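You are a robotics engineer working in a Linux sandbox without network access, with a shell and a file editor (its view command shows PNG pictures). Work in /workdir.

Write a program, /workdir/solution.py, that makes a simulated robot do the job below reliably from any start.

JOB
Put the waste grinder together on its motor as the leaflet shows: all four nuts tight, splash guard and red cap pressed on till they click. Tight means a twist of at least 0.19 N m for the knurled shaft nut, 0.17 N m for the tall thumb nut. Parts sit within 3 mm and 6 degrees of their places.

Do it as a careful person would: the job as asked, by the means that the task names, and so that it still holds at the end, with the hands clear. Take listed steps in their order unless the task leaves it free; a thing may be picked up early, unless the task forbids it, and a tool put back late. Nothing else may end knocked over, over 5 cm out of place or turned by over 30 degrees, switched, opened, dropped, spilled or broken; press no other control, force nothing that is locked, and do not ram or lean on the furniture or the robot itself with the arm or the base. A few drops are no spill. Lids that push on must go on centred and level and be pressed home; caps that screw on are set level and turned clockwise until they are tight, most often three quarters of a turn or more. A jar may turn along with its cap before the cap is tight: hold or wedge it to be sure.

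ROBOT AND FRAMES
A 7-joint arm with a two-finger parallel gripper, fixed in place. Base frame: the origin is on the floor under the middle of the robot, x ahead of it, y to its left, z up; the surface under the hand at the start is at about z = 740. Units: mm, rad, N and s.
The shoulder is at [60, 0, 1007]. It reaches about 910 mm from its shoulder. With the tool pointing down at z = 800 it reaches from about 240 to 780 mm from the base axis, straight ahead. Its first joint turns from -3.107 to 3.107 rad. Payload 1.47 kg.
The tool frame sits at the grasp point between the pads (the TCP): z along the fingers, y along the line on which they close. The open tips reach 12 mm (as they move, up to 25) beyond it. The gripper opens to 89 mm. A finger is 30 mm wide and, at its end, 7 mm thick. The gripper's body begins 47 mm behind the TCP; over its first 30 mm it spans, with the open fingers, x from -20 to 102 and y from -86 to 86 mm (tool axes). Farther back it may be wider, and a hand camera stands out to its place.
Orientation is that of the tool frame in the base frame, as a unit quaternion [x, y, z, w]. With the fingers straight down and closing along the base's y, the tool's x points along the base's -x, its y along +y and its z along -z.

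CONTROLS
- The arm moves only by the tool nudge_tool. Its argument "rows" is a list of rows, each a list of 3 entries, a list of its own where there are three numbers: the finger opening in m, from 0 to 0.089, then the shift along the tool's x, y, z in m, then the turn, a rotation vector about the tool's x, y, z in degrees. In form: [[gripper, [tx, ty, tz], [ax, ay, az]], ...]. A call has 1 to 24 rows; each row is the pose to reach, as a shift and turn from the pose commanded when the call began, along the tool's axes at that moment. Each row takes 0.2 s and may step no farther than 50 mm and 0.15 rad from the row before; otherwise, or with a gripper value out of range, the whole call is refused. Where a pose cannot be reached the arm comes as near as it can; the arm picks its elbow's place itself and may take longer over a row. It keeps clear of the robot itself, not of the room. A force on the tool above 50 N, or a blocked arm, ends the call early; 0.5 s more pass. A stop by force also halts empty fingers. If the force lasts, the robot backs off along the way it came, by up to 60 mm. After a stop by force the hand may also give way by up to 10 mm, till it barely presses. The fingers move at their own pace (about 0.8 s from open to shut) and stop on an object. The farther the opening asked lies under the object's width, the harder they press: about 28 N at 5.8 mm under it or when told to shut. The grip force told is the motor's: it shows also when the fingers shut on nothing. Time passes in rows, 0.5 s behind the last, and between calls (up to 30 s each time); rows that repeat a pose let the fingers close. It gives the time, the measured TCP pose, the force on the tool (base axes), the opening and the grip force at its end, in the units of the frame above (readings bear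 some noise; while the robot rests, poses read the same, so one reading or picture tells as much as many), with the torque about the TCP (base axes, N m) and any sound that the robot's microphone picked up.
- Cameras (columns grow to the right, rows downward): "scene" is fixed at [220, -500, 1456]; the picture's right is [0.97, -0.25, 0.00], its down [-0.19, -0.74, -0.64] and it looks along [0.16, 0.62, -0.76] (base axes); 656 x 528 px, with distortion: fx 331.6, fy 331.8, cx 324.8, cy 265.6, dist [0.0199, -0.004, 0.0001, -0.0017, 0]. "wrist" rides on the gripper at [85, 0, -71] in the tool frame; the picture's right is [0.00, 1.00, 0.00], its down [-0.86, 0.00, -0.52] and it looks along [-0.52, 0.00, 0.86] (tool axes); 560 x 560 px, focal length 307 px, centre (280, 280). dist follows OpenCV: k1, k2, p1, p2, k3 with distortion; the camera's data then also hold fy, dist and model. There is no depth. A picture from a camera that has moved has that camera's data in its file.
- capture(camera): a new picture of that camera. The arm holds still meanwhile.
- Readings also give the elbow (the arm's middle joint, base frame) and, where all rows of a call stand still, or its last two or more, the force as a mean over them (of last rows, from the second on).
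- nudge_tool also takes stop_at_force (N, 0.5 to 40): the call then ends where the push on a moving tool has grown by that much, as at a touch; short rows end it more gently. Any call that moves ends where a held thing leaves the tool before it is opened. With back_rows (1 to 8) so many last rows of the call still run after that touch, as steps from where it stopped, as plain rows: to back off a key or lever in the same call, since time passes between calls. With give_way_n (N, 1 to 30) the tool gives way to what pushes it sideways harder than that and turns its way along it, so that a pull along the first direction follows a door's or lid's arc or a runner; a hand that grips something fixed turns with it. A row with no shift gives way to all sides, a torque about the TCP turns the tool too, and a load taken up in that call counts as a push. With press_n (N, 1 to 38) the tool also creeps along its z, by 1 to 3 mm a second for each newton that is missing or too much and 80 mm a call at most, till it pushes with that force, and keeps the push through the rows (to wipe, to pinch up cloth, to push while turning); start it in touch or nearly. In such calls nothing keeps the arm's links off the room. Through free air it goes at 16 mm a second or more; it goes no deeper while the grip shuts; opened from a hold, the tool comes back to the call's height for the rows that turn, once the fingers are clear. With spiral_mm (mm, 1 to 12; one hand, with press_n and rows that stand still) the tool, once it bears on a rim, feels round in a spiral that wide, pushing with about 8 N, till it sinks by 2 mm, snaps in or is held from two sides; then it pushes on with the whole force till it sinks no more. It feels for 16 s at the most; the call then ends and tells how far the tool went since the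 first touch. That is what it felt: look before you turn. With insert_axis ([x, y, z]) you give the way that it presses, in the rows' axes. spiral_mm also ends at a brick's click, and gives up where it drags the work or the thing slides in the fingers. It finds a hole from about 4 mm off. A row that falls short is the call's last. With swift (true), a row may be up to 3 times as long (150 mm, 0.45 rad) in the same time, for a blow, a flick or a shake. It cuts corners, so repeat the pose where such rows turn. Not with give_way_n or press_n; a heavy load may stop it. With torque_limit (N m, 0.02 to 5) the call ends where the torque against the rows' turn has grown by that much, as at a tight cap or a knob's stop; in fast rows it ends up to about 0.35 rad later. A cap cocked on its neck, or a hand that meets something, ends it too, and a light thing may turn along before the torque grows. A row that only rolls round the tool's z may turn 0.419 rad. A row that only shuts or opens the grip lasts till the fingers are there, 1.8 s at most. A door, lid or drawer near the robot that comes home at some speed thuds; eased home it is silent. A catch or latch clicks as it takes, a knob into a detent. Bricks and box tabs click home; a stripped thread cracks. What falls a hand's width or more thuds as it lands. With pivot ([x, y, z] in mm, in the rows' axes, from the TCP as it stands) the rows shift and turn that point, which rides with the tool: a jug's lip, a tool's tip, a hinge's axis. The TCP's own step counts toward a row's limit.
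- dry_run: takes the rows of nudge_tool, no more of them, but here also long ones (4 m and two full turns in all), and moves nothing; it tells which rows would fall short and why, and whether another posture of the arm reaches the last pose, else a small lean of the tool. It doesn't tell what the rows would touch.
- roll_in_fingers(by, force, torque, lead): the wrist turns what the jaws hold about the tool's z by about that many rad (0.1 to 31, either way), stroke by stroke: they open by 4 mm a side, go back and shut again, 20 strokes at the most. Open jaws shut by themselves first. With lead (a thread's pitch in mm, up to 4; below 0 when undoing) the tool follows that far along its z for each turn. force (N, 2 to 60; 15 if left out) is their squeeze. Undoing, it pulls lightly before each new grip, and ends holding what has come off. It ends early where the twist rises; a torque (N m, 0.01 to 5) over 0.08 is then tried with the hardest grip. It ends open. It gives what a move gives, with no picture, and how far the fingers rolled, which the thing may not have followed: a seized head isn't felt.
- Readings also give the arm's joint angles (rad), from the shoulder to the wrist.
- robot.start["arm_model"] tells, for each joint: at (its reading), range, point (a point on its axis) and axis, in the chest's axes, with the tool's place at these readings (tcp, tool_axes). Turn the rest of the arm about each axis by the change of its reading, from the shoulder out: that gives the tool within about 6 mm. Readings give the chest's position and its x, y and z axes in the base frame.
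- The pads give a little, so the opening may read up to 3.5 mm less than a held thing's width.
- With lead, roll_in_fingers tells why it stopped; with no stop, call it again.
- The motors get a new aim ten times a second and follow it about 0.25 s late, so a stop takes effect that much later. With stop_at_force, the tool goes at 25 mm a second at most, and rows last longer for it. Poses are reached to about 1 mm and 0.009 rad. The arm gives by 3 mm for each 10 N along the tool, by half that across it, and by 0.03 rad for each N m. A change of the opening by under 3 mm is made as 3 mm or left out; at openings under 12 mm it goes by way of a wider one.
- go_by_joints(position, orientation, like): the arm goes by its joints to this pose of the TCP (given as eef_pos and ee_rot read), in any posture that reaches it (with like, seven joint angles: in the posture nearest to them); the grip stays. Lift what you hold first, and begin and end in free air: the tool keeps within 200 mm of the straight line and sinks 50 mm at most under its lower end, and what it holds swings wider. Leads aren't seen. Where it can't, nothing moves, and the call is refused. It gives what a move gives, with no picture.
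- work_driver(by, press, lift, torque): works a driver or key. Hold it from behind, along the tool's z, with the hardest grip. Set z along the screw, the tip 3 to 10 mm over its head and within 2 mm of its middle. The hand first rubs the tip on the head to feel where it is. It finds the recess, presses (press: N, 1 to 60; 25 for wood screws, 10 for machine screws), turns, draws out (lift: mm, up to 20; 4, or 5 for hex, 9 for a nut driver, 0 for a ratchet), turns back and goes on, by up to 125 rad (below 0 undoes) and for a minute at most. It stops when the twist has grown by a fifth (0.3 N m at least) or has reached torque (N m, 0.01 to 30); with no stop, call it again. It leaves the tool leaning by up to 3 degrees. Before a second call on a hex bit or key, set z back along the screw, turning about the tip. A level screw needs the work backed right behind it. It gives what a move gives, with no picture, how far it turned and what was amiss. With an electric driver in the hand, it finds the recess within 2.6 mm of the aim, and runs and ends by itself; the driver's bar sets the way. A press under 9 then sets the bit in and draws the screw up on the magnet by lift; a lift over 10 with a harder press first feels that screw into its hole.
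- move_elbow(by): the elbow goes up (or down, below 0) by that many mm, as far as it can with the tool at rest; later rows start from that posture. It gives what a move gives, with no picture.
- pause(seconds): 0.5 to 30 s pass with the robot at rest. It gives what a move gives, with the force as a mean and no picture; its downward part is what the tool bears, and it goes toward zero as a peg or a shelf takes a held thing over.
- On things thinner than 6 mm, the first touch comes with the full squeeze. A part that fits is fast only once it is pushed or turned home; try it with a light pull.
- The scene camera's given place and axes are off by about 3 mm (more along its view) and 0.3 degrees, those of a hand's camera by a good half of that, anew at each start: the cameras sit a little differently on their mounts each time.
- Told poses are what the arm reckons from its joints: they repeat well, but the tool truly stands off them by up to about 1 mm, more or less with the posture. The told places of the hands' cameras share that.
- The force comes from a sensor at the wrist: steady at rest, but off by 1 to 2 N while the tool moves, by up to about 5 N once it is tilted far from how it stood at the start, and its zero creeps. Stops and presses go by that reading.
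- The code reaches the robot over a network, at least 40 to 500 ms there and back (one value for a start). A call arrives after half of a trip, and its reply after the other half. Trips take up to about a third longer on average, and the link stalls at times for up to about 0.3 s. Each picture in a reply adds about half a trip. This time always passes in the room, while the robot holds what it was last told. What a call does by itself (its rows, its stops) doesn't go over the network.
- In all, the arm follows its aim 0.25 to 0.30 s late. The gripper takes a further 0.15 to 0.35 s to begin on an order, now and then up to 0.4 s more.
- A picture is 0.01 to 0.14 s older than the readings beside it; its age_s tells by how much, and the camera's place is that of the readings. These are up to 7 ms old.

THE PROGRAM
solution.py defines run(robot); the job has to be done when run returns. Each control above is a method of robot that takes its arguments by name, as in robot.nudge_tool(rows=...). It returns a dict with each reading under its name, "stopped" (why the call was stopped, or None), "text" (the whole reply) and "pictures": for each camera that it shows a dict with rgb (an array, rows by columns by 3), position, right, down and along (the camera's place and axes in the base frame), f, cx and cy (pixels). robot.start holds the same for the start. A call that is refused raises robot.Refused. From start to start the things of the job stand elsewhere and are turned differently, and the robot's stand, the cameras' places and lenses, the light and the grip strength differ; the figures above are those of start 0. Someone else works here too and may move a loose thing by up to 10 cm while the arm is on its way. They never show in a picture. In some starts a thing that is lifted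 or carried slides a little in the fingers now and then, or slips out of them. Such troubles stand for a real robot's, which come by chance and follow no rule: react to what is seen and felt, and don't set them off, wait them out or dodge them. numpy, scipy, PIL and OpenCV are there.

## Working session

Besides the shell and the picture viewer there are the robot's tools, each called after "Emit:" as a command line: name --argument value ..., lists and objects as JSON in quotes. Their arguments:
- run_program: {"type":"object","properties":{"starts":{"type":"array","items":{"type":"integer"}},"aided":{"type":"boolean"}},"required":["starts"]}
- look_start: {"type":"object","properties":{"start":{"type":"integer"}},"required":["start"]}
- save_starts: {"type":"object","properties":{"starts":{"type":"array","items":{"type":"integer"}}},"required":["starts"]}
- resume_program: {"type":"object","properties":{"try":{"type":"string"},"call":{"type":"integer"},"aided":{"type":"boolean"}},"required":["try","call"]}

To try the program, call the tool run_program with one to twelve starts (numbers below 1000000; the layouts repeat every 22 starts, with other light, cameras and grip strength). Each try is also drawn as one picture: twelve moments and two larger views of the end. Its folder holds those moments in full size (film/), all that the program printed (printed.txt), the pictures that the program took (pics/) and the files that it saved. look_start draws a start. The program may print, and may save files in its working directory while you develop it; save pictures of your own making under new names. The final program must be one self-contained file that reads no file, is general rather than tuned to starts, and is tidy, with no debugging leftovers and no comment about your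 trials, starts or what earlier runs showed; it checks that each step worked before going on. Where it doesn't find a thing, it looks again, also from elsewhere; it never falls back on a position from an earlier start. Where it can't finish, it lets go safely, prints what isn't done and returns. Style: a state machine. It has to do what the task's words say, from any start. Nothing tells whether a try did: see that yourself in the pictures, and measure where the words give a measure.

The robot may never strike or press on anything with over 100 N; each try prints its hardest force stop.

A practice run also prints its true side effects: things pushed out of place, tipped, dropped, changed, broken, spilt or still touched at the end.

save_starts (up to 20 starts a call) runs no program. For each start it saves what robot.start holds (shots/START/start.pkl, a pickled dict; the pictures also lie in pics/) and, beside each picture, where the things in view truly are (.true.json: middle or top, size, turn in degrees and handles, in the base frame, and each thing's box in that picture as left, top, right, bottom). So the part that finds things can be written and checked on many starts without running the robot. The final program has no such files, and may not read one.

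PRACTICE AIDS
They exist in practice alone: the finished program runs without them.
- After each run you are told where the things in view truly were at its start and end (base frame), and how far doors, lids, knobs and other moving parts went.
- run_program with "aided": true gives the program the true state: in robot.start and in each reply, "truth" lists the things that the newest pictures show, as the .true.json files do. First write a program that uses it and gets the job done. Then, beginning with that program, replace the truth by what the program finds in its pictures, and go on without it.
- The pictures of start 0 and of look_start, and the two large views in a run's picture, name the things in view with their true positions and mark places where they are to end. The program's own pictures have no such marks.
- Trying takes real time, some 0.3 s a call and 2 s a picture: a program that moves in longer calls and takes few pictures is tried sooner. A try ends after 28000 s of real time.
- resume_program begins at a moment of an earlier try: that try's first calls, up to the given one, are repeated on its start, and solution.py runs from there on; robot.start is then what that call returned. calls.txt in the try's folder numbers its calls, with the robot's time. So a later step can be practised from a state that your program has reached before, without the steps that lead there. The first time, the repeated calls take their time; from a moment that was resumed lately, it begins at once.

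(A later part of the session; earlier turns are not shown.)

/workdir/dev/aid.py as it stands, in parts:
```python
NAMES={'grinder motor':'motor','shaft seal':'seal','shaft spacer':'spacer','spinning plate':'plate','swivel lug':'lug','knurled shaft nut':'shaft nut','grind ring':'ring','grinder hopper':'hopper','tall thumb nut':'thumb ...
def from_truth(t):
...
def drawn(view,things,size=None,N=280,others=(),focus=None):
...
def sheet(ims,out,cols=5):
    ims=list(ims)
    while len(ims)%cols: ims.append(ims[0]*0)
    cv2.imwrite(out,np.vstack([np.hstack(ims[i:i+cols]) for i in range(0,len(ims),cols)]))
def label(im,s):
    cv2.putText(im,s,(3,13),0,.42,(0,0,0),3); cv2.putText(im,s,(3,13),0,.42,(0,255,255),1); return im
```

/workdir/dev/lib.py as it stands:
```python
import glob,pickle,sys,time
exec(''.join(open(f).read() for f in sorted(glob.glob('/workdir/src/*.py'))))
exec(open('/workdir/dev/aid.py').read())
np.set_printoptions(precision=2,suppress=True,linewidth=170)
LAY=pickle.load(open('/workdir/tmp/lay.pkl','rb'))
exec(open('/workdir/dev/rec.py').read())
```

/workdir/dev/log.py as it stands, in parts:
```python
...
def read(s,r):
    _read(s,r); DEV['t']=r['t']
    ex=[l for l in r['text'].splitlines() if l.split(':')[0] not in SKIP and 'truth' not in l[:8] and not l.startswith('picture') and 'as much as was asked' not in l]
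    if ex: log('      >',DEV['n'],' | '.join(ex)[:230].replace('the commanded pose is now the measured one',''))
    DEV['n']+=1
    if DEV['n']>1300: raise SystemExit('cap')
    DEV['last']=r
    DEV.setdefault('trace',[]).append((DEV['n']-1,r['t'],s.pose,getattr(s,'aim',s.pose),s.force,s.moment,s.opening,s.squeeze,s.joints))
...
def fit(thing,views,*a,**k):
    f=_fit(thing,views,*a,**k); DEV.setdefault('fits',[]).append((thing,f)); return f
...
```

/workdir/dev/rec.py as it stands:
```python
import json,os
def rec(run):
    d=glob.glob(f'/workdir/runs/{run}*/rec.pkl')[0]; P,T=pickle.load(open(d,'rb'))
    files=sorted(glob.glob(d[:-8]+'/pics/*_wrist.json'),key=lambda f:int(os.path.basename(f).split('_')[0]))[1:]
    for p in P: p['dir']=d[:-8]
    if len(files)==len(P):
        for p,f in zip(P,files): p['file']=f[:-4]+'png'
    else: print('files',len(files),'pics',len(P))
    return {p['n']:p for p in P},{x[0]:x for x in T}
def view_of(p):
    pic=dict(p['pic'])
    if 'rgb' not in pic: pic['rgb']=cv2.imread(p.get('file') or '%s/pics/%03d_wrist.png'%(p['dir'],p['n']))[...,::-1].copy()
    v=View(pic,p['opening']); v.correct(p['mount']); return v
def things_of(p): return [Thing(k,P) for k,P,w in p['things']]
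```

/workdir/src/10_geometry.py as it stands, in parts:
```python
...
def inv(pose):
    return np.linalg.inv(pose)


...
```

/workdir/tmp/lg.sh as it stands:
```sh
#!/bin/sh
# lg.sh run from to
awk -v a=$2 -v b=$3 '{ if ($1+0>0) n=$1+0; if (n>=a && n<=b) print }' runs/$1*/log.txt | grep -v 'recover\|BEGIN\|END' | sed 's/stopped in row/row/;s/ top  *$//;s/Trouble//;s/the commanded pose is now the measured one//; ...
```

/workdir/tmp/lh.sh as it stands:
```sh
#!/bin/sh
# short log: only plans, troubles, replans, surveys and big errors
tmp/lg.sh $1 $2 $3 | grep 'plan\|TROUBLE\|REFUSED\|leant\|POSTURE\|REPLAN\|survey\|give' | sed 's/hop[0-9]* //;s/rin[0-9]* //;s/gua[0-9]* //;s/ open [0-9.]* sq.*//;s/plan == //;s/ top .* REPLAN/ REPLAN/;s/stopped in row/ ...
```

```bash
cd /workdir && tmp/lh.sh 029_start59 0 2000 | grep -n 'guard' ; tmp/lg.sh 029_start59 0 2000 | awk '/plan ==/{on=($0 ~ /guard ->/)} on' | cut -c1-170; echo; tmp/lg.sh 029_start50 0 160 | awk '/plan ==/{on=($0 ~ /plate ->/)} on' | cut -c1-150; echo; tmp/lg.sh 029_start57 34 66 | cut -c1-150;  for s in 52 53 55 56 57 58 60 64; do echo "== $s"; tmp/lg.sh 029_start$s 0 2000 | awk '/plan ==/{on=($0 ~ /(guard|cap) -> h/)} on' | grep 'seat\|heard\|press\|went' | cut -c1-200; done
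```

```text
30: 771 guard -> hopper cost 3.2 lean 0 j7 -0.0 
31: 788 seat TROUBLE ('the guard does not go onto its seat')
34: 830 guard -> hopper cost 3.2 lean 0 j7 0.1 
 771 plan == guard -> hopper cost 3.2 lean 0 j7 -0.0 
 771 approach 0.49/277 off 0.8 ERR[0.9 0.6 -0.7]
 777 grip open 28.4 sq 28.4 
 786 align ERR[0.4 0.6 1.6] tilt3 | base 0.80/304 [0.3 0.2 0.8] ERR[0.6 0.8 -0.3] yaw0.6 
 > 790 the tool went since the first touch: [-0.9, 0.4, 0.2] | row 2: it sank and bears again, or is held from two sides; 
 > 793 the tool went since the first touch: [2.1, -0.8, -0.7]
 788 seat TROUBLE ('the guard does not go onto its seat') open 28.4 sq 28.0 F [-1.8 0.5 1.7]
 > REFUSED 804 go_by_joints it found no way there; nothing moved [-1.17 -0.88 0 2.77 0 0.71 0 ] from [-0.3 -0.18 0 2.17 0 1.15 -0.04]
 > elbow 808 [-0.64 -0.66 -0.21 2.57 -0.19 0.87 0.13] [-0.64 -0.66 -0.21 2.57 -0.19 0.87 0.13]
 > 808 out of reach, approached as far as the arm can: row 1
 > elbow 810 [-0.77 -0.78 -0.23 2.66 -0.26 0.81 0.19] [-0.77 -0.78 -0.23 2.66 -0.26 0.81 0.19]
 > 810 out of reach, approached as far as the arm can: row 1
 > elbow 812 [-0.9 -0.9 -0.25 2.76 -0.33 0.74 0.24] [-0.9 -0.9 -0.25 2.76 -0.33 0.74 0.24]
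 > 812 out of reach, approached as far as the arm can: row 1
 803 survey hol67 cap77 gua73 lack [] 
 830 plan == guard -> hopper cost 3.2 lean 0 j7 0.1 
 830 approach 0.50/278 off 0.9 ERR[0.8 0.8 -0.7]
 835 grip open 27.5 sq 27.0 
 843 align ERR[0.5 -0.5 -0.2] | base 0.79/308 [0.4 0.1 0.1] ERR[1.0 0.7 -0.3] yaw0.8 
 845 seat n1 over -0.3 dxy [0.1 -0.6] F [-0.2 -0.7 0 ] 
 > 862 heard: snap
 > 863 row 1: the held thing left the tool; 
 press True Fz [3. 4. 6. 8. 9. 12. 14. 15. 18. 19. 21. -1.] z [0 -0.1 -0.2 -0.2 -0.3 -0.6 -0.7 -0.8 -1.1 -1.3 -1.9 -0.8]
 865 check 0.52/313 [0.5 -0.4 0 ] ERR[0.4 0.9 -0.1] 

 74 plan == plate -> motor cost 4.8 lean 0 j7 0.7 
 74 approach 0.66/326 off 0.0 ERR[-0.0 -0.6 0.3] yaw-0.1
 80 grip open 25.2 sq 28.4 
 89 align ERR[1.2 -1.2 5.0] tilt1 yaw-0.2 | base 0.54/379 [0 -0.4 -0.2] ERR[1.0 -0.6 -0.0] yaw-0.1 
 > 93 the tool went since the first touch: [-0.8, -0.8, -0.1] | row 2: it sank and bears again, or is held from two sides; 
 > 96 the tool went since the first touch: [-1.4, -0.2, -0.1] | row 2: it sank and bears again, or is held from two sides; 
 91 seat TROUBLE ('the plate does not go onto its seat') open 25.2 sq 27.7 F [-0.2 -0.1 -1.8]
 106 survey hop66 rin55 gua65 hol63 thu67 thu62 thu61 cap73 sha63 lug62 lug60 pla65 lack [] (5s)
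 125 plan == plate -> motor cost 4.8 lean 0 j7 -0.9 
 125 approach 0.65/324 off 0.0 ERR[0.6 0.1 0.3] yaw-0.1 top lug36 
 131 grip open 25.2 sq 27.8 
 140 align ERR[0.6 0.9 -1.1] yaw-0.1 | base 0.53/378 [0 0.1 0.1] ERR[1.0 0.0 -0.0] yaw0.2 
 142 seat n1 over -0.2 dxy [0.3 -0.3] F [0 -0.1 -1.4] 
 145 check 0.66/305 [0.3 -0.5 -0.4] ERR[0.2 0.0 0.3] yaw-0.0 

 34 plan == thumb nut -> table cost 0.2 lean -5 j7 -0.8 (11s)
 34 approach 0.62/243 off 4.7 ERR[-0.4 -1.5 -1.8] tilt71
 39 grip TROUBLE ('the fingers met something by the thumb nut') open 40.9 sq 0.0 F [-0.5 -0.5 1.4]
 41 survey hop64 pla69 rin54 gua69 hol60 thu66L thu63 thu63 sea73 cap59 sha69 spa69 lug64 lug60 lack [] (5s)
 60 plan == thumb nut -> table cost 4.1 lean -10 j7 -0.9 (9s)
 60 approach 0.13/268 off 1.6 ERR[-55.9 -8.8 -0.4] tilt86 top thu18 thu39 thu14 thu11 thu13 thu12 thu12 thu9 REPLAN 
 66 survey hop64 pla69 rin54 gua69 hol60 thu63 thu63 sea73 cap59 sha69 spa69 lug64 lug60 thu59 lack [] (8s)
== 52
 777 seat n1 over -0.7 dxy [0.5 -0.1] F [0.9 -0.1 1.3] 
 > 792 heard: snap
 press True Fz [4. 6. 9. 10. 12. 15. 17. 18. 21. 1.] z [0 -0.1 0.1 -0.2 -0.3 -0.5 -0.5 -0.7 -1.8 -0.7]
 811 seat n1 over -1.1 dxy [0.6 0.3] F [0.7 0.1 1.8] 
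 > 815 heard: snap
 press True Fz [5. 6. 8. 10. 0] z [-0.1 -0.1 -0.1 -1.1 -1. ]
== 53
 > 631 heard: snap
 631 seat n1 over -1.7 dxy [-0.2 -0.7] F [0.6 2.1 -9. ] 
 press False Fz [7. 8. 10. 12. 14. 16. 18. 20. 22. 23. 26. 27. 30. 6.] z [-0.2 -0.3 -0.5 -0.4 -0.6 -0.4 -0.5 -0.7 -0.9 -1.1 -1.3 -1.5 -1.8 0.1]
== 55
 821 seat n1 over 1.2 dxy [0.6 0.4] F [-1.1 -0.2 0.7] 
 press False Fz [2. 3. 5. 9. 8. 9. 12. 13. 14. 16. 17. 18. 20. 3.] z [-0.1 -0.1 -0.2 1.8 -0.9 -1. -1.2 -1.3 -1.4 -1.8 -2. -2.2 -2.3 -0.1]
== 56
 598 seat n1 over -0.2 dxy [0.5 0.4] F [0.4 0 1. ] 
 > 614 heard: snap
 press True Fz [4. 5. 6. 9. 10. 13. 15. 16. 18. 20. 1.] z [-0.1 -0.2 -0.3 -0.4 -0.3 -0.5 -0.6 -0.8 -1.1 -2.3 -1. ]
 > 635 the tool went since the first touch: [0.2, -0.2, -1.0] | heard: snap | row 2: it sank and bears again, or is held from two sides; 
 633 seat n5 over -1.7 dxy [0.8 1. ] F [0 -2.1 2.8] 
 press False Fz [6. 8. 12. 13. 17. 18. 21. 21. 21. 22. 22. 22. 22. -11.] z [0 0. 0 0. -0.1 -0.1 -0.7 -1.3 -3.1 -3.6 -5.4 -6.3 -7.9 -7.9]
 > 652 heard: pop
 693 seat n1 over -0.7 dxy [0.4 0.4] F [0.2 -0.1 0.9] 
 > 698 heard: snap
 press True Fz [4. 5. 7. 10. 11. 0] z [-0.1 -0.1 -0.2 -0.3 -1.2 -1.2]
== 57
 901 seat n2 over -0.0 dxy [-0.1 0.1] F [0.5 -0.5 0.9] 
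 > 919 heard: snap
 press True Fz [4. 5. 6. 10. 11. 13. 16. 18. 19. 21. 23. 0] z [-0.1 -0.2 -0.2 -0.5 -0.4 -0.6 -0.8 -0.9 -1.2 -1.5 -2.6 -1.2]
 938 seat n1 over -0.8 dxy [0.2 0.5] F [0.4 -0.5 0.9] 
 > 943 heard: snap
 press True Fz [4. 6. 8. 11. 11. 1.] z [0 -0.1 -0.2 -0.3 -1. -0.9]
== 58
 735 seat n1 over -0.3 dxy [0 0.4] F [0.1 0.4 0.5] 
 > 753 heard: snap
 press True Fz [4. 5. 6. 13. 9. 11. 12. 15. 16. 18. 20. 22. 1.] z [-0.2 -0.2 -0.3 1.7 -0.9 -1.1 -1.2 -1.5 -1.6 -1.8 -2.1 -3.1 -1.1]
 773 seat n1 over -0.7 dxy [0.5 -0.5] F [-0.1 0.1 1.6] 
 > 777 heard: snap
 press True Fz [3. 6. 8. 9. 1.] z [0 -0.1 -0.2 -1.4 -1.3]
== 60
 696 seat n1 over -0.2 dxy [0.2 0.2] F [-0.1 -0.2 0.2] 
 > 715 heard: snap
 press True Fz [2. 4. 5. 8. 8. 9. 10. 13. 16. 17. 18. 20. 22. -1.] z [0 -0.1 -0.2 -0.1 -0.8 -0.9 -1.1 -0.9 -1.2 -1.3 -1.5 -1.7 -2.2 -2.2]
 732 seat n1 over -0.7 dxy [-0.3 0.2] F [0.1 0.1 0.6] 
 > 737 heard: snap
 press True Fz [4. 5. 7. 9. 11. 0] z [0 -0.1 -0.1 -0.3 -1.2 -1.2]
== 64
 659 seat n1 over -0.2 dxy [0.2 0 ] F [-1.1 0.6 1.3] 
 > 677 heard: snap
 press True Fz [4. 6. 7. 9. 10. 13. 15. 17. 19. 20. 22. 24. 1.] z [0 -0.1 0.5 -0.3 -0.4 -0.9 -1. -0.9 -1.1 -1.2 -1.4 -2.6 -0.7]
 > 696 the tool went since the first touch: [-0.1, -1.3, -11.4] | heard: snap | row 2: it sank and bears again, or is held from two sides; 
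 694 seat n5 over -2.0 dxy [-1.1 -0.1] F [-2.4 -0.3 3.4] 
 press False Fz [7. 8. 12. 14. 17. 19. 20. 21. 22. 23. 26. 24. 27. -4.] z [0 0. 0 0. 0 0. -0.8 -1.6 -2.7 -2.7 -3. -4.7 -4.7 -4.7]
 > 713 heard: pop
 > 754 the tool went since the first touch: [-1.2, -1.3, -11.8] | heard: snap | row 2: it sank and bears again, or is held from two sides; 
 752 seat n5 over -2.3 dxy [0.6 -0.8] F [-3. -1.1 2.7] 
 press False Fz [4. 8. 9. 12. 14. 17. 19. 21. 21. 23. 23. 24. 28. -1.] z [0 0. 0 0. 0 0. 0 -0.3 -1.4 -1.4 -3.2 -3.2 -3.2 -3.2]
 > 771 heard: pop
 > 814 the tool went since the first touch: [-0.8, -1.3, -11.2] | heard: snap | row 2: it sank and bears again, or is held from two sides; 
 812 seat n5 over -2.0 dxy [0.2 -1. ] F [-2.3 0.1 0.3] 
 press False Fz [3. 6. 8. 11. 13. 16. 18. 21. 22. 24. 24. 26. 29. -1.] z [0 0. 0 0. 0 0. 0 -0.1 -0.1 -1.6 -2.9 -3. -3.2 -3.2]
 > 831 heard: pop
 870 seat n1 over -0.8 dxy [0.1 -0.5] F [-1.4 1. 2.4] 
 > 874 heard: snap
 press True Fz [3. 7. 8. 11. 1.] z [0 -0.1 -0.2 -1.3 -1.3]
```

```bash
cd /workdir && cat > tmp/w1.py <<'E'
exec(open('/workdir/dev/lib.py').read())
R=[]
for r in ['029_start60','029_start52','029_start61','029_start64']:
    P,T=rec(r); L=[l.split() for l in open(glob.glob(f'/workdir/runs/{r}/calls.txt')[0])]
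    byt={round(x[1],1):x for x in T.values()}; prev=None; pt=0
    for l in L:
        t=float(l[1]); x=byt.get(round(t,1))
        if x is not None and prev is not None and l[3]=='go_by_joints':
            R.append((np.linalg.norm((x[2]-prev[2])[:3,3]),np.abs(x[8]-prev[8]).max(),t-pt))
        if x is not None: prev=x
        pt=t
R=np.array(R)
for a,b in ((0,20),(20,40),(40,60),(60,90),(90,130),(130,200),(200,300),(300,600)):
    m=(R[:,0]>a)&(R[:,0]<=b)
    if m.any(): print(a,b,m.sum(),'t min/med',R[m,2].min().round(1),np.median(R[m,2]).round(1),'q of fastest',R[m][R[m,2].argmin(),1].round(2))
for a,b in ((0,.1),(.1,.2),(.2,.3),(.3,.5),(.5,.8),(.8,1.2),(1.2,2),(2,6)):
    m=(R[:,1]>a)&(R[:,1]<=b)
    if m.any(): print('q',a,b,m.sum(),'t',np.percentile(R[m,2],[5,50]).round(1))
E
python3 tmp/w1.py; cat tmp/u7.py | head -30; python3 tmp/u7.py 'runs/029_*'; tmp/lh.sh 029_start50 0 2000 | cut -c1-110 | head -30
```

```text
0 20 49 t min/med 0.9 2.3 q of fastest 0.03
20 40 43 t min/med 0.9 1.5 q of fastest 0.08
40 60 74 t min/med 0.9 1.4 q of fastest 0.08
60 90 99 t min/med 1.0 1.5 q of fastest 0.21
90 130 67 t min/med 1.1 1.9 q of fastest 0.14
130 200 136 t min/med 1.2 2.0 q of fastest 0.13
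200 300 72 t min/med 1.4 2.5 q of fastest 0.53
300 600 26 t min/med 1.8 3.8 q of fastest 0.83
q 0 0.1 28 t [0.9 1.2]
q 0.1 0.2 88 t [1.  1.3]
q 0.2 0.3 92 t [1.1 1.4]
q 0.3 0.5 104 t [1.2 1.4]
q 0.5 0.8 112 t [1.5 2. ]
q 0.8 1.2 38 t [1.8 2. ]
q 1.2 2 51 t [2.5 2.8]
q 2 6 53 t [3.2 3.9]
exec(open('/workdir/dev/lib.py').read())
import re,os
for d in sorted(glob.glob(sys.argv[1])):
    if not os.path.exists(d+'/rec.pkl'): continue
    P,T=pickle.load(open(d+'/rec.pkl','rb')); T={x[0]:x for x in T}
    L=open(d+'/log.txt').read().splitlines()
    ev=[int(l.split()[1]) for l in L if 'left the tool' in l and l.strip().startswith('>')]
    G=[p for p in P if p['state']=='approach']
    print(d[-7:],'grips',len(G))
    for n in ev:
        g=[p for p in G if p['n']<n][-1]; x=T[n]
        if g['target'][0] in('guard','cap') and x[2][2,3]>900 and n-g['n']>8: continue
        nx=[p for p in P if p['n']>n and p['state']=='survey'][:9]
        seen={}
        for p in nx:
            for t in p['truth'] or []:
                if NAMES.get(t['name'])==g['target'][0]: seen[tuple(t['centre'])]=t.get('tilt')
        print('   ',n,g['target'][0],'from',g['target'][1][:2,3].round(),'stop at',(x[2][:3,3]-g['target'][1][:3,3]).round(),'lean %d'%math.degrees(math.acos(-g['tool'][2,2])),'now',[(list(map(int,k)),v) for k,v in seen.items()])
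start47 grips 22
    85 plate from [444. -55.] stop at [ 1. -1. 62.] lean 0 now [([445, -58, 748], 0)]
    257 lug from [365. 198.] stop at [ 123. -216.  211.] lean 4 now [([494, 187, 870], 0), ([499, -61, 746], 0)]
    288 lug from [503. -58.] stop at [ 12.  77. 164.] lean 15 now [([494, 187, 870], 0), ([531, -26, 746], 0)]
start50 grips 18
    292 ring from [ 708. -228.] stop at [-20. 125. 122.] lean 0 now [([713, -171, 760], 0)]
    325 ring from [ 712. -171.] stop at [-171.  235.  234.] lean 0 now [([572, 335, 797], 90)]
start52 grips 37
start53 grips 30
start55 grips 38
    44 seal from [320. 436.] stop at [ 16.  24. 200.] lean 0 now [([338, 458, 744], 0)]
    345 hopper from [317. 775.] stop at [ 43. -42. 230.] lean 37 now [([379, 702, 781], 0)]
start56 grips 34
start57 grips 46
    132 plate from [500. 202.] stop at [ 2.  1. 62.] lean 0 now [([501, 204, 748], 0)]
start58 grips 36
start59 grips 50
    328 hopper from [ 617. -327.] stop at [  1.   0. 115.] lean 0 now [([626, -334, 781], 0)]
    329 hopper from [ 617. -327.] stop at [  1.   0. 120.] lean 0 now [([626, -334, 781], 0)]
    521 thumb nut from [ 183. -402.] stop at [  2.   1. 119.] lean 0 now [([184, -401, 775], 0), ([477, -477, 888], 0), ([300, -486, 750], 82)]
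    878 cap from [523. -82.] stop at [ -13. -146.  154.] lean 22 now [([518, -194, 749], 0)]
start60 grips 38
start61 grips 32
    105 lug from [296. 393.] stop at [14. 13. 97.] lean 0 now [([312, 419, 746], 0), ([317, 514, 746], 0)]
    292 ring from [694. 353.] stop at [-145.   62.  122.] lean 0 now [([610, 414, 760], 0)]
start64 grips 40
 16 survey pla65 hol63 thu67 thu62 thu61 sea77 cap73 sha63 spa63 lug62 lug60 lack [] (33s)
 34 seal -> motor cost 7.3 lean 7 j7 -2.4 
 53 spacer -> motor cost 6.2 lean 0 j7 -0.9 
 74 plate -> motor cost 4.8 lean 0 j7 0.7 
 91 seat TROUBLE ('the plate does not go onto its seat')
 106 survey hol63 thu67 thu62 thu61 cap73 sha63 lug62 lug60 pla65 lack [] (5s)
 125 plate -> motor cost 4.8 lean 0 j7 -0.9 
 146 lug -> plate cost 8.7 lean 0 j7 0.3 
 168 lug -> plate cost 8.7 lean 0 j7 -0.2 
 190 shaft nut -> motor cost 4.6 lean 0 j7 -0.1 
 281 ring -> motor cost 5.8 lean 0 j7 -0.3 
 290 carry TROUBLE ('stopped on the way: slip ')
 294 survey hol63 thu67 thu62 thu61 cap73 lack [] (6s)
 313 ring -> motor cost 5.7 lean 0 j7 -0.2 
 321 carry TROUBLE ('stopped on the way: slip ')
 327 survey hol63 thu67 thu61 cap73 thu56 lack ['ring'] (19s)
 363 plan TROUBLE ('no ring is to be seen')
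 363 survey hol63 thu67 thu61 cap73 thu56 lack ['ring'] (14s)
 399 plan TROUBLE ('no ring is to be seen')
 399 survey hol63 thu67 thu61 cap73 thu56 lack ['ring'] (13s)
 435 plan TROUBLE ('no ring is to be seen')
 435 survey hol63 thu67 thu61 cap73 thu56 lack ['ring'] (14s)
 471 plan TROUBLE ('no ring is to be seen')
 471 survey hol63 thu67 thu61 cap73 thu56 lack ['ring'] (14s)
 507 give_up 
```

```bash
cd /workdir && cat dev/aid.py | head -12; cat > tmp/w2.py <<'E'
exec(open('/workdir/dev/lib.py').read())
ims=[]
for s in (52,53,55,56,57,58,59,60,61,64):
    P,T=rec('029_start%d'%s)
    p=[p for p in P.values() if p['state']=='approach'][0]
    h=[t for t in things_of(p) if t.kind=='holder'][0]
    tr=[from_truth(t) for q in P.values() for t in q['truth'] or [] if NAMES.get(t['name'])=='holder'][0]
    e=inv(tr.pose)@h.pose
    S=[q for q in P.values() if q['state']=='survey'][:9]; o=[]
    best=None
    for q in S:
        v=view_of(q); f=fit(tr,[v],window=4,others=[t for t in things_of(p) if t.kind!='holder'])
        if f.seen>200:
            o.append('%.1f,%.1f/%.2f'%(*(inv(tr.pose)@f.pose)[:2,3],f.score))
            if best is None or f.seen>best[0]: best=f.seen,v
    print(s,'err',e[:2,3].round(1),'toward robot',(inv(tr.pose)@[60,0,740,1])[:2].round(),o)
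    ims.append(label(drawn(best[1],[tr],N=300),str(s)))
sheet(ims,'tmp/a.png',5)
E
python3 tmp/w2.py
```

```text
NAMES={'grinder motor':'motor','shaft seal':'seal','shaft spacer':'spacer','spinning plate':'plate','swivel lug':'lug','knurled shaft nut':'shaft nut','grind ring':'ring','grinder hopper':'hopper','tall thumb nut':'thumb nut','splash guard':'guard','inlet cap':'cap','nut holder':'holder'}
def from_truth(t):
    k=NAMES.get(t['name'])
    if not k: return None
    yaw=math.radians(t['yaw']); P=shift(t['centre'][0],t['centre'][1],t['foot_top_z'][0] if k!='thumb nut' else t['centre'][2])
    if k=='motor': P=P@rz(yaw+TURN/4)@shift(-14.5)
    elif k=='hopper': P=P@rz(yaw+TURN/4)@shift(-7.5)
    elif k=='lug': P=P@rz(yaw)@shift(-4.5)
    elif k=='thumb nut': P=P@rz(yaw)@ry(math.radians(t['tilt']))@shift(0,0,-26.8)
    else: P=P@rz(yaw)
    return Thing(k,P)
52 err [-1.8 -3. ] toward robot [-225. -268.] ['-0.2,-3.4/0.69', '-2.2,-1.8/0.74', '-2.1,-2.2/0.71', '-1.4,-3.3/0.78']
53 err [-1.  -0.6] toward robot [ -83. -385.] ['0.6,-0.0/0.66', '-1.3,0.4/0.73', '-1.6,-0.0/0.69', '-1.0,-0.6/0.75']
55 err [-0.  -0.7] toward robot [ -83. -486.] ['0.4,0.2/0.70', '-0.6,-0.9/0.76', '-0.3,-1.0/0.78']
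56 err [-0.9 -1. ] toward robot [ -83. -336.] ['-0.3,-1.3/0.69', '-1.3,-1.0/0.74', '-1.3,-1.1/0.78', '-1.1,-0.9/0.77']
57 err [-0.6 -1.7] toward robot [-255. -270.] ['0.3,-0.7/0.62', '-0.7,-0.8/0.67', '-0.9,-1.8/0.65', '-0.5,-2.0/0.70']
58 err [-0.4 -0.2] toward robot [ -83. -385.] ['-0.1,0.7/0.73', '-1.0,-0.6/0.75', '-1.2,-0.4/0.76', '-0.4,-0.6/0.79']
59 err [-1.6 -1. ] toward robot [-330. -311.] ['-1.3,-1.0/0.71', '-1.7,0.0/0.80', '-1.9,-0.0/0.77', '-2.1,-1.1/0.79', '-0.2,-2.4/0.75']
60 err [-0.6 -1.5] toward robot [-133. -436.] ['-0.1,-0.1/0.64', '-1.6,-1.4/0.71', '-1.3,-1.6/0.77', '-0.7,-1.8/0.77']
61 err [-0.1 -2.9] toward robot [-182. -436.] ['0.7,-2.0/0.60', '-1.3,-2.1/0.70', '-0.9,-2.1/0.73', '-0.5,-3.2/0.73', '1.7,-3.6/0.65']
64 err [ 0.1 -0.8] toward robot [-182. -386.] ['0.8,-0.1/0.55', '-1.1,-0.5/0.66', '-0.9,-0.4/0.71', '0.1,-1.3/0.70', '1.3,-1.1/0.62']
```

View /workdir/tmp/a.png

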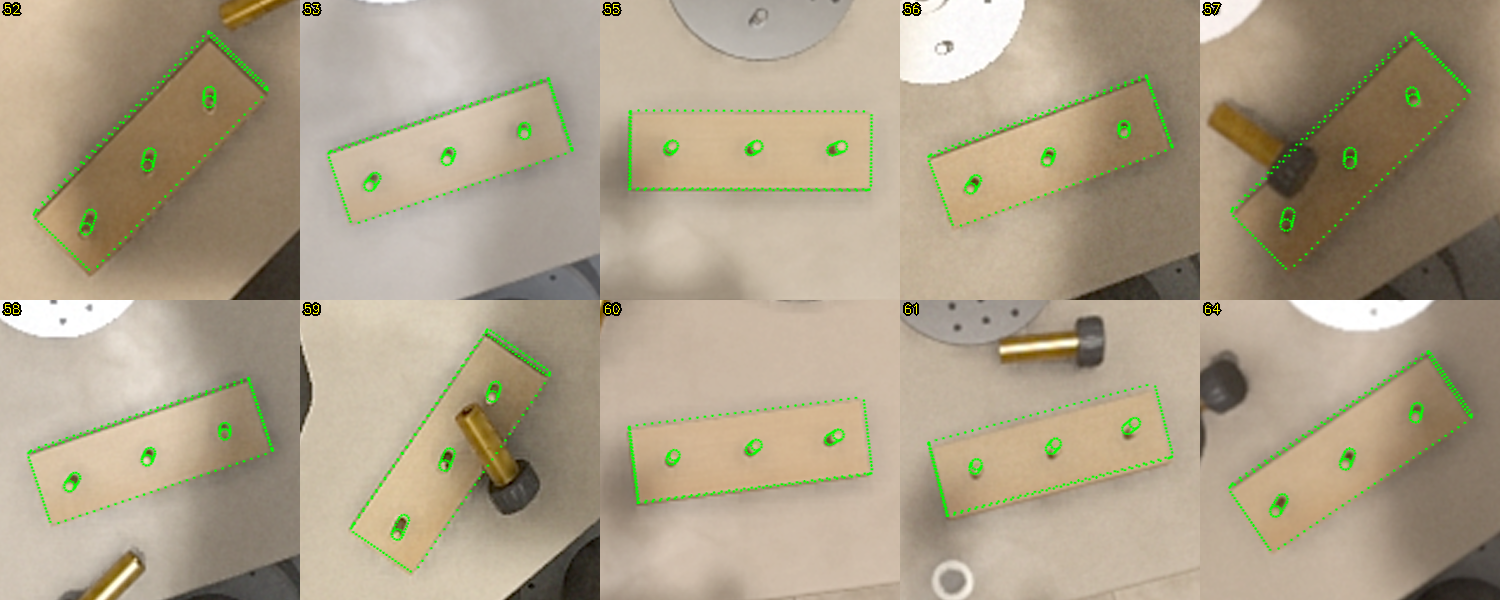

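```bash
cd /workdir && cat > tmp/w3.py <<'E'
exec(open('/workdir/dev/lib.py').read())
for d in sorted(glob.glob('/workdir/runs/%s_*'%sys.argv[1])):
    if not os.path.exists(d+'/rec.pkl'): continue
    P,T=rec(os.path.basename(d)); o=[]; last=None
    for n,p in P.items():
        if sum(k=='lug' and w=='built' for k,_,w in p['things'])<2: continue
        tr=p['truth'] or []
        pl=[t for t in tr if t['name']=='spinning plate']; m=[t for t in tr if t['name']=='grinder motor']; L=[t for t in tr if t['name']=='swivel lug']
        if pl and m and len(L)==2:
            w=lambda a:int(round((a+90)%180-90))
            c=(w(pl[0]['yaw']-m[0]['yaw']),sorted(w(l['yaw']-pl[0]['yaw']) for l in L))
            if c!=last: o.append('%d %s %s'%(n,p['target'] and p['target'][0],c)); last=c
    print(d[-7:],o)
E
python3 tmp/w3.py 029; python3 tmp/w3.py 027; tmp/lg.sh 029_start50 190 282 | cut -c1-200
```

```text
start47 []
start50 ['193 shaft nut (3, [-3, 1])', '280 shaft nut (-1, [-3, 1])', '328 None (-1, [15, 23])']
start52 ['162 shaft nut (2, [0, 3])', '271 shaft nut (-1, [0, 2])', '501 thumb nut (-1, [-1, 2])']
start53 ['140 shaft nut (2, [-2, 1])', '218 shaft nut (0, [-2, 1])']
start55 ['210 shaft nut (5, [0, 0])', '312 shaft nut (-1, [0, 1])', '803 thumb nut (0, [0, 0])']
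start56 ['226 shaft nut (-3, [-2, 2])', '377 thumb nut (-3, [-1, 2])']
start57 ['227 shaft nut (4, [-2, -1])', '305 shaft nut (-2, [-2, 0])', '769 thumb nut (-2, [-1, 0])', '886 thumb nut (-1, [-2, -1])']
start58 ['182 shaft nut (3, [-3, 2])', '293 shaft nut (-1, [-3, 1])']
start59 ['208 shaft nut (3, [-1, 0])', '297 shaft nut (-1, [-2, -1])']
start60 ['237 shaft nut (0, [-1, 1])', '310 shaft nut (-3, [-1, 1])', '576 thumb nut (-3, [0, 2])']
start61 ['184 thumb nut (3, [-3, 1])', '280 shaft nut (-1, [-3, 2])']
start64 ['159 shaft nut (3, [-1, 0])', '250 shaft nut (-3, [-1, -1])']
start45 ['192 shaft nut (87, [-86, -85])', '276 shaft nut (83, [-87, -86])']
start49 ['247 shaft nut (-2, [-1, 1])', '342 shaft nut (-6, [-1, 1])']
start51 ['155 shaft nut (0, [-1, 1])', '239 shaft nut (-4, [-1, 2])']
start57 ['141 shaft nut (-2, [-3, 2])', '217 shaft nut (-6, [-3, 2])']
start59 []
start60 ['173 shaft nut (86, [-87, 89])', '245 shaft nut (84, [-88, 88])', '408 None (84, [-87, 89])']
start62 ['169 shaft nut (1, [-2, 3])', '244 shaft nut (-3, [-2, 2])', '602 thumb nut (-3, [-2, 3])']
start64 []
start65 ['206 shaft nut (0, [-1, 1])', '291 shaft nut (-4, [-1, 1])']
start70 ['200 shaft nut (1, [-1, 1])', '319 shaft nut (-6, [-1, 1])', '742 thumb nut (-5, [-2, 0])']
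 190 plan == shaft nut -> motor cost 4.6 lean 0 j7 -0.1 
 190 approach 0.80/80 off 2.1 ERR[-0.1 0.2 0.0] top thu28 
 196 grip open 25.5 sq 27.7 
 205 align ERR[-0.0 0.1 -0.6] | base 0.66/438 [0.2 0.1 0 ] ERR[1.1 -0.1 -0.0] yaw0.1 
 207 seat n1 over -0.7 dxy [0.2 0.7] F [0 -0.3 1. ] 
 > 265 row 5: the torque grew by the amount asked; 
 tighten 0.36 turns 6.07 range -1.4 1.4 Mz [-0.01 -0.01 0.07 0.19 0.14 0.12 0.07 0.11 0.18 0.21 0.35] F [-0.5 -0.4 0.5] maxF 6
 280 check 0.70/79 [0.1 0.3 0 ] ERR[0.2 -0.1 0.0] 
 281 plan == ring -> motor cost 5.8 lean 0 j7 -0.3 
 281 approach 0.55/273 off 1.5 ERR[0.4 -0.2 -0.0]
```

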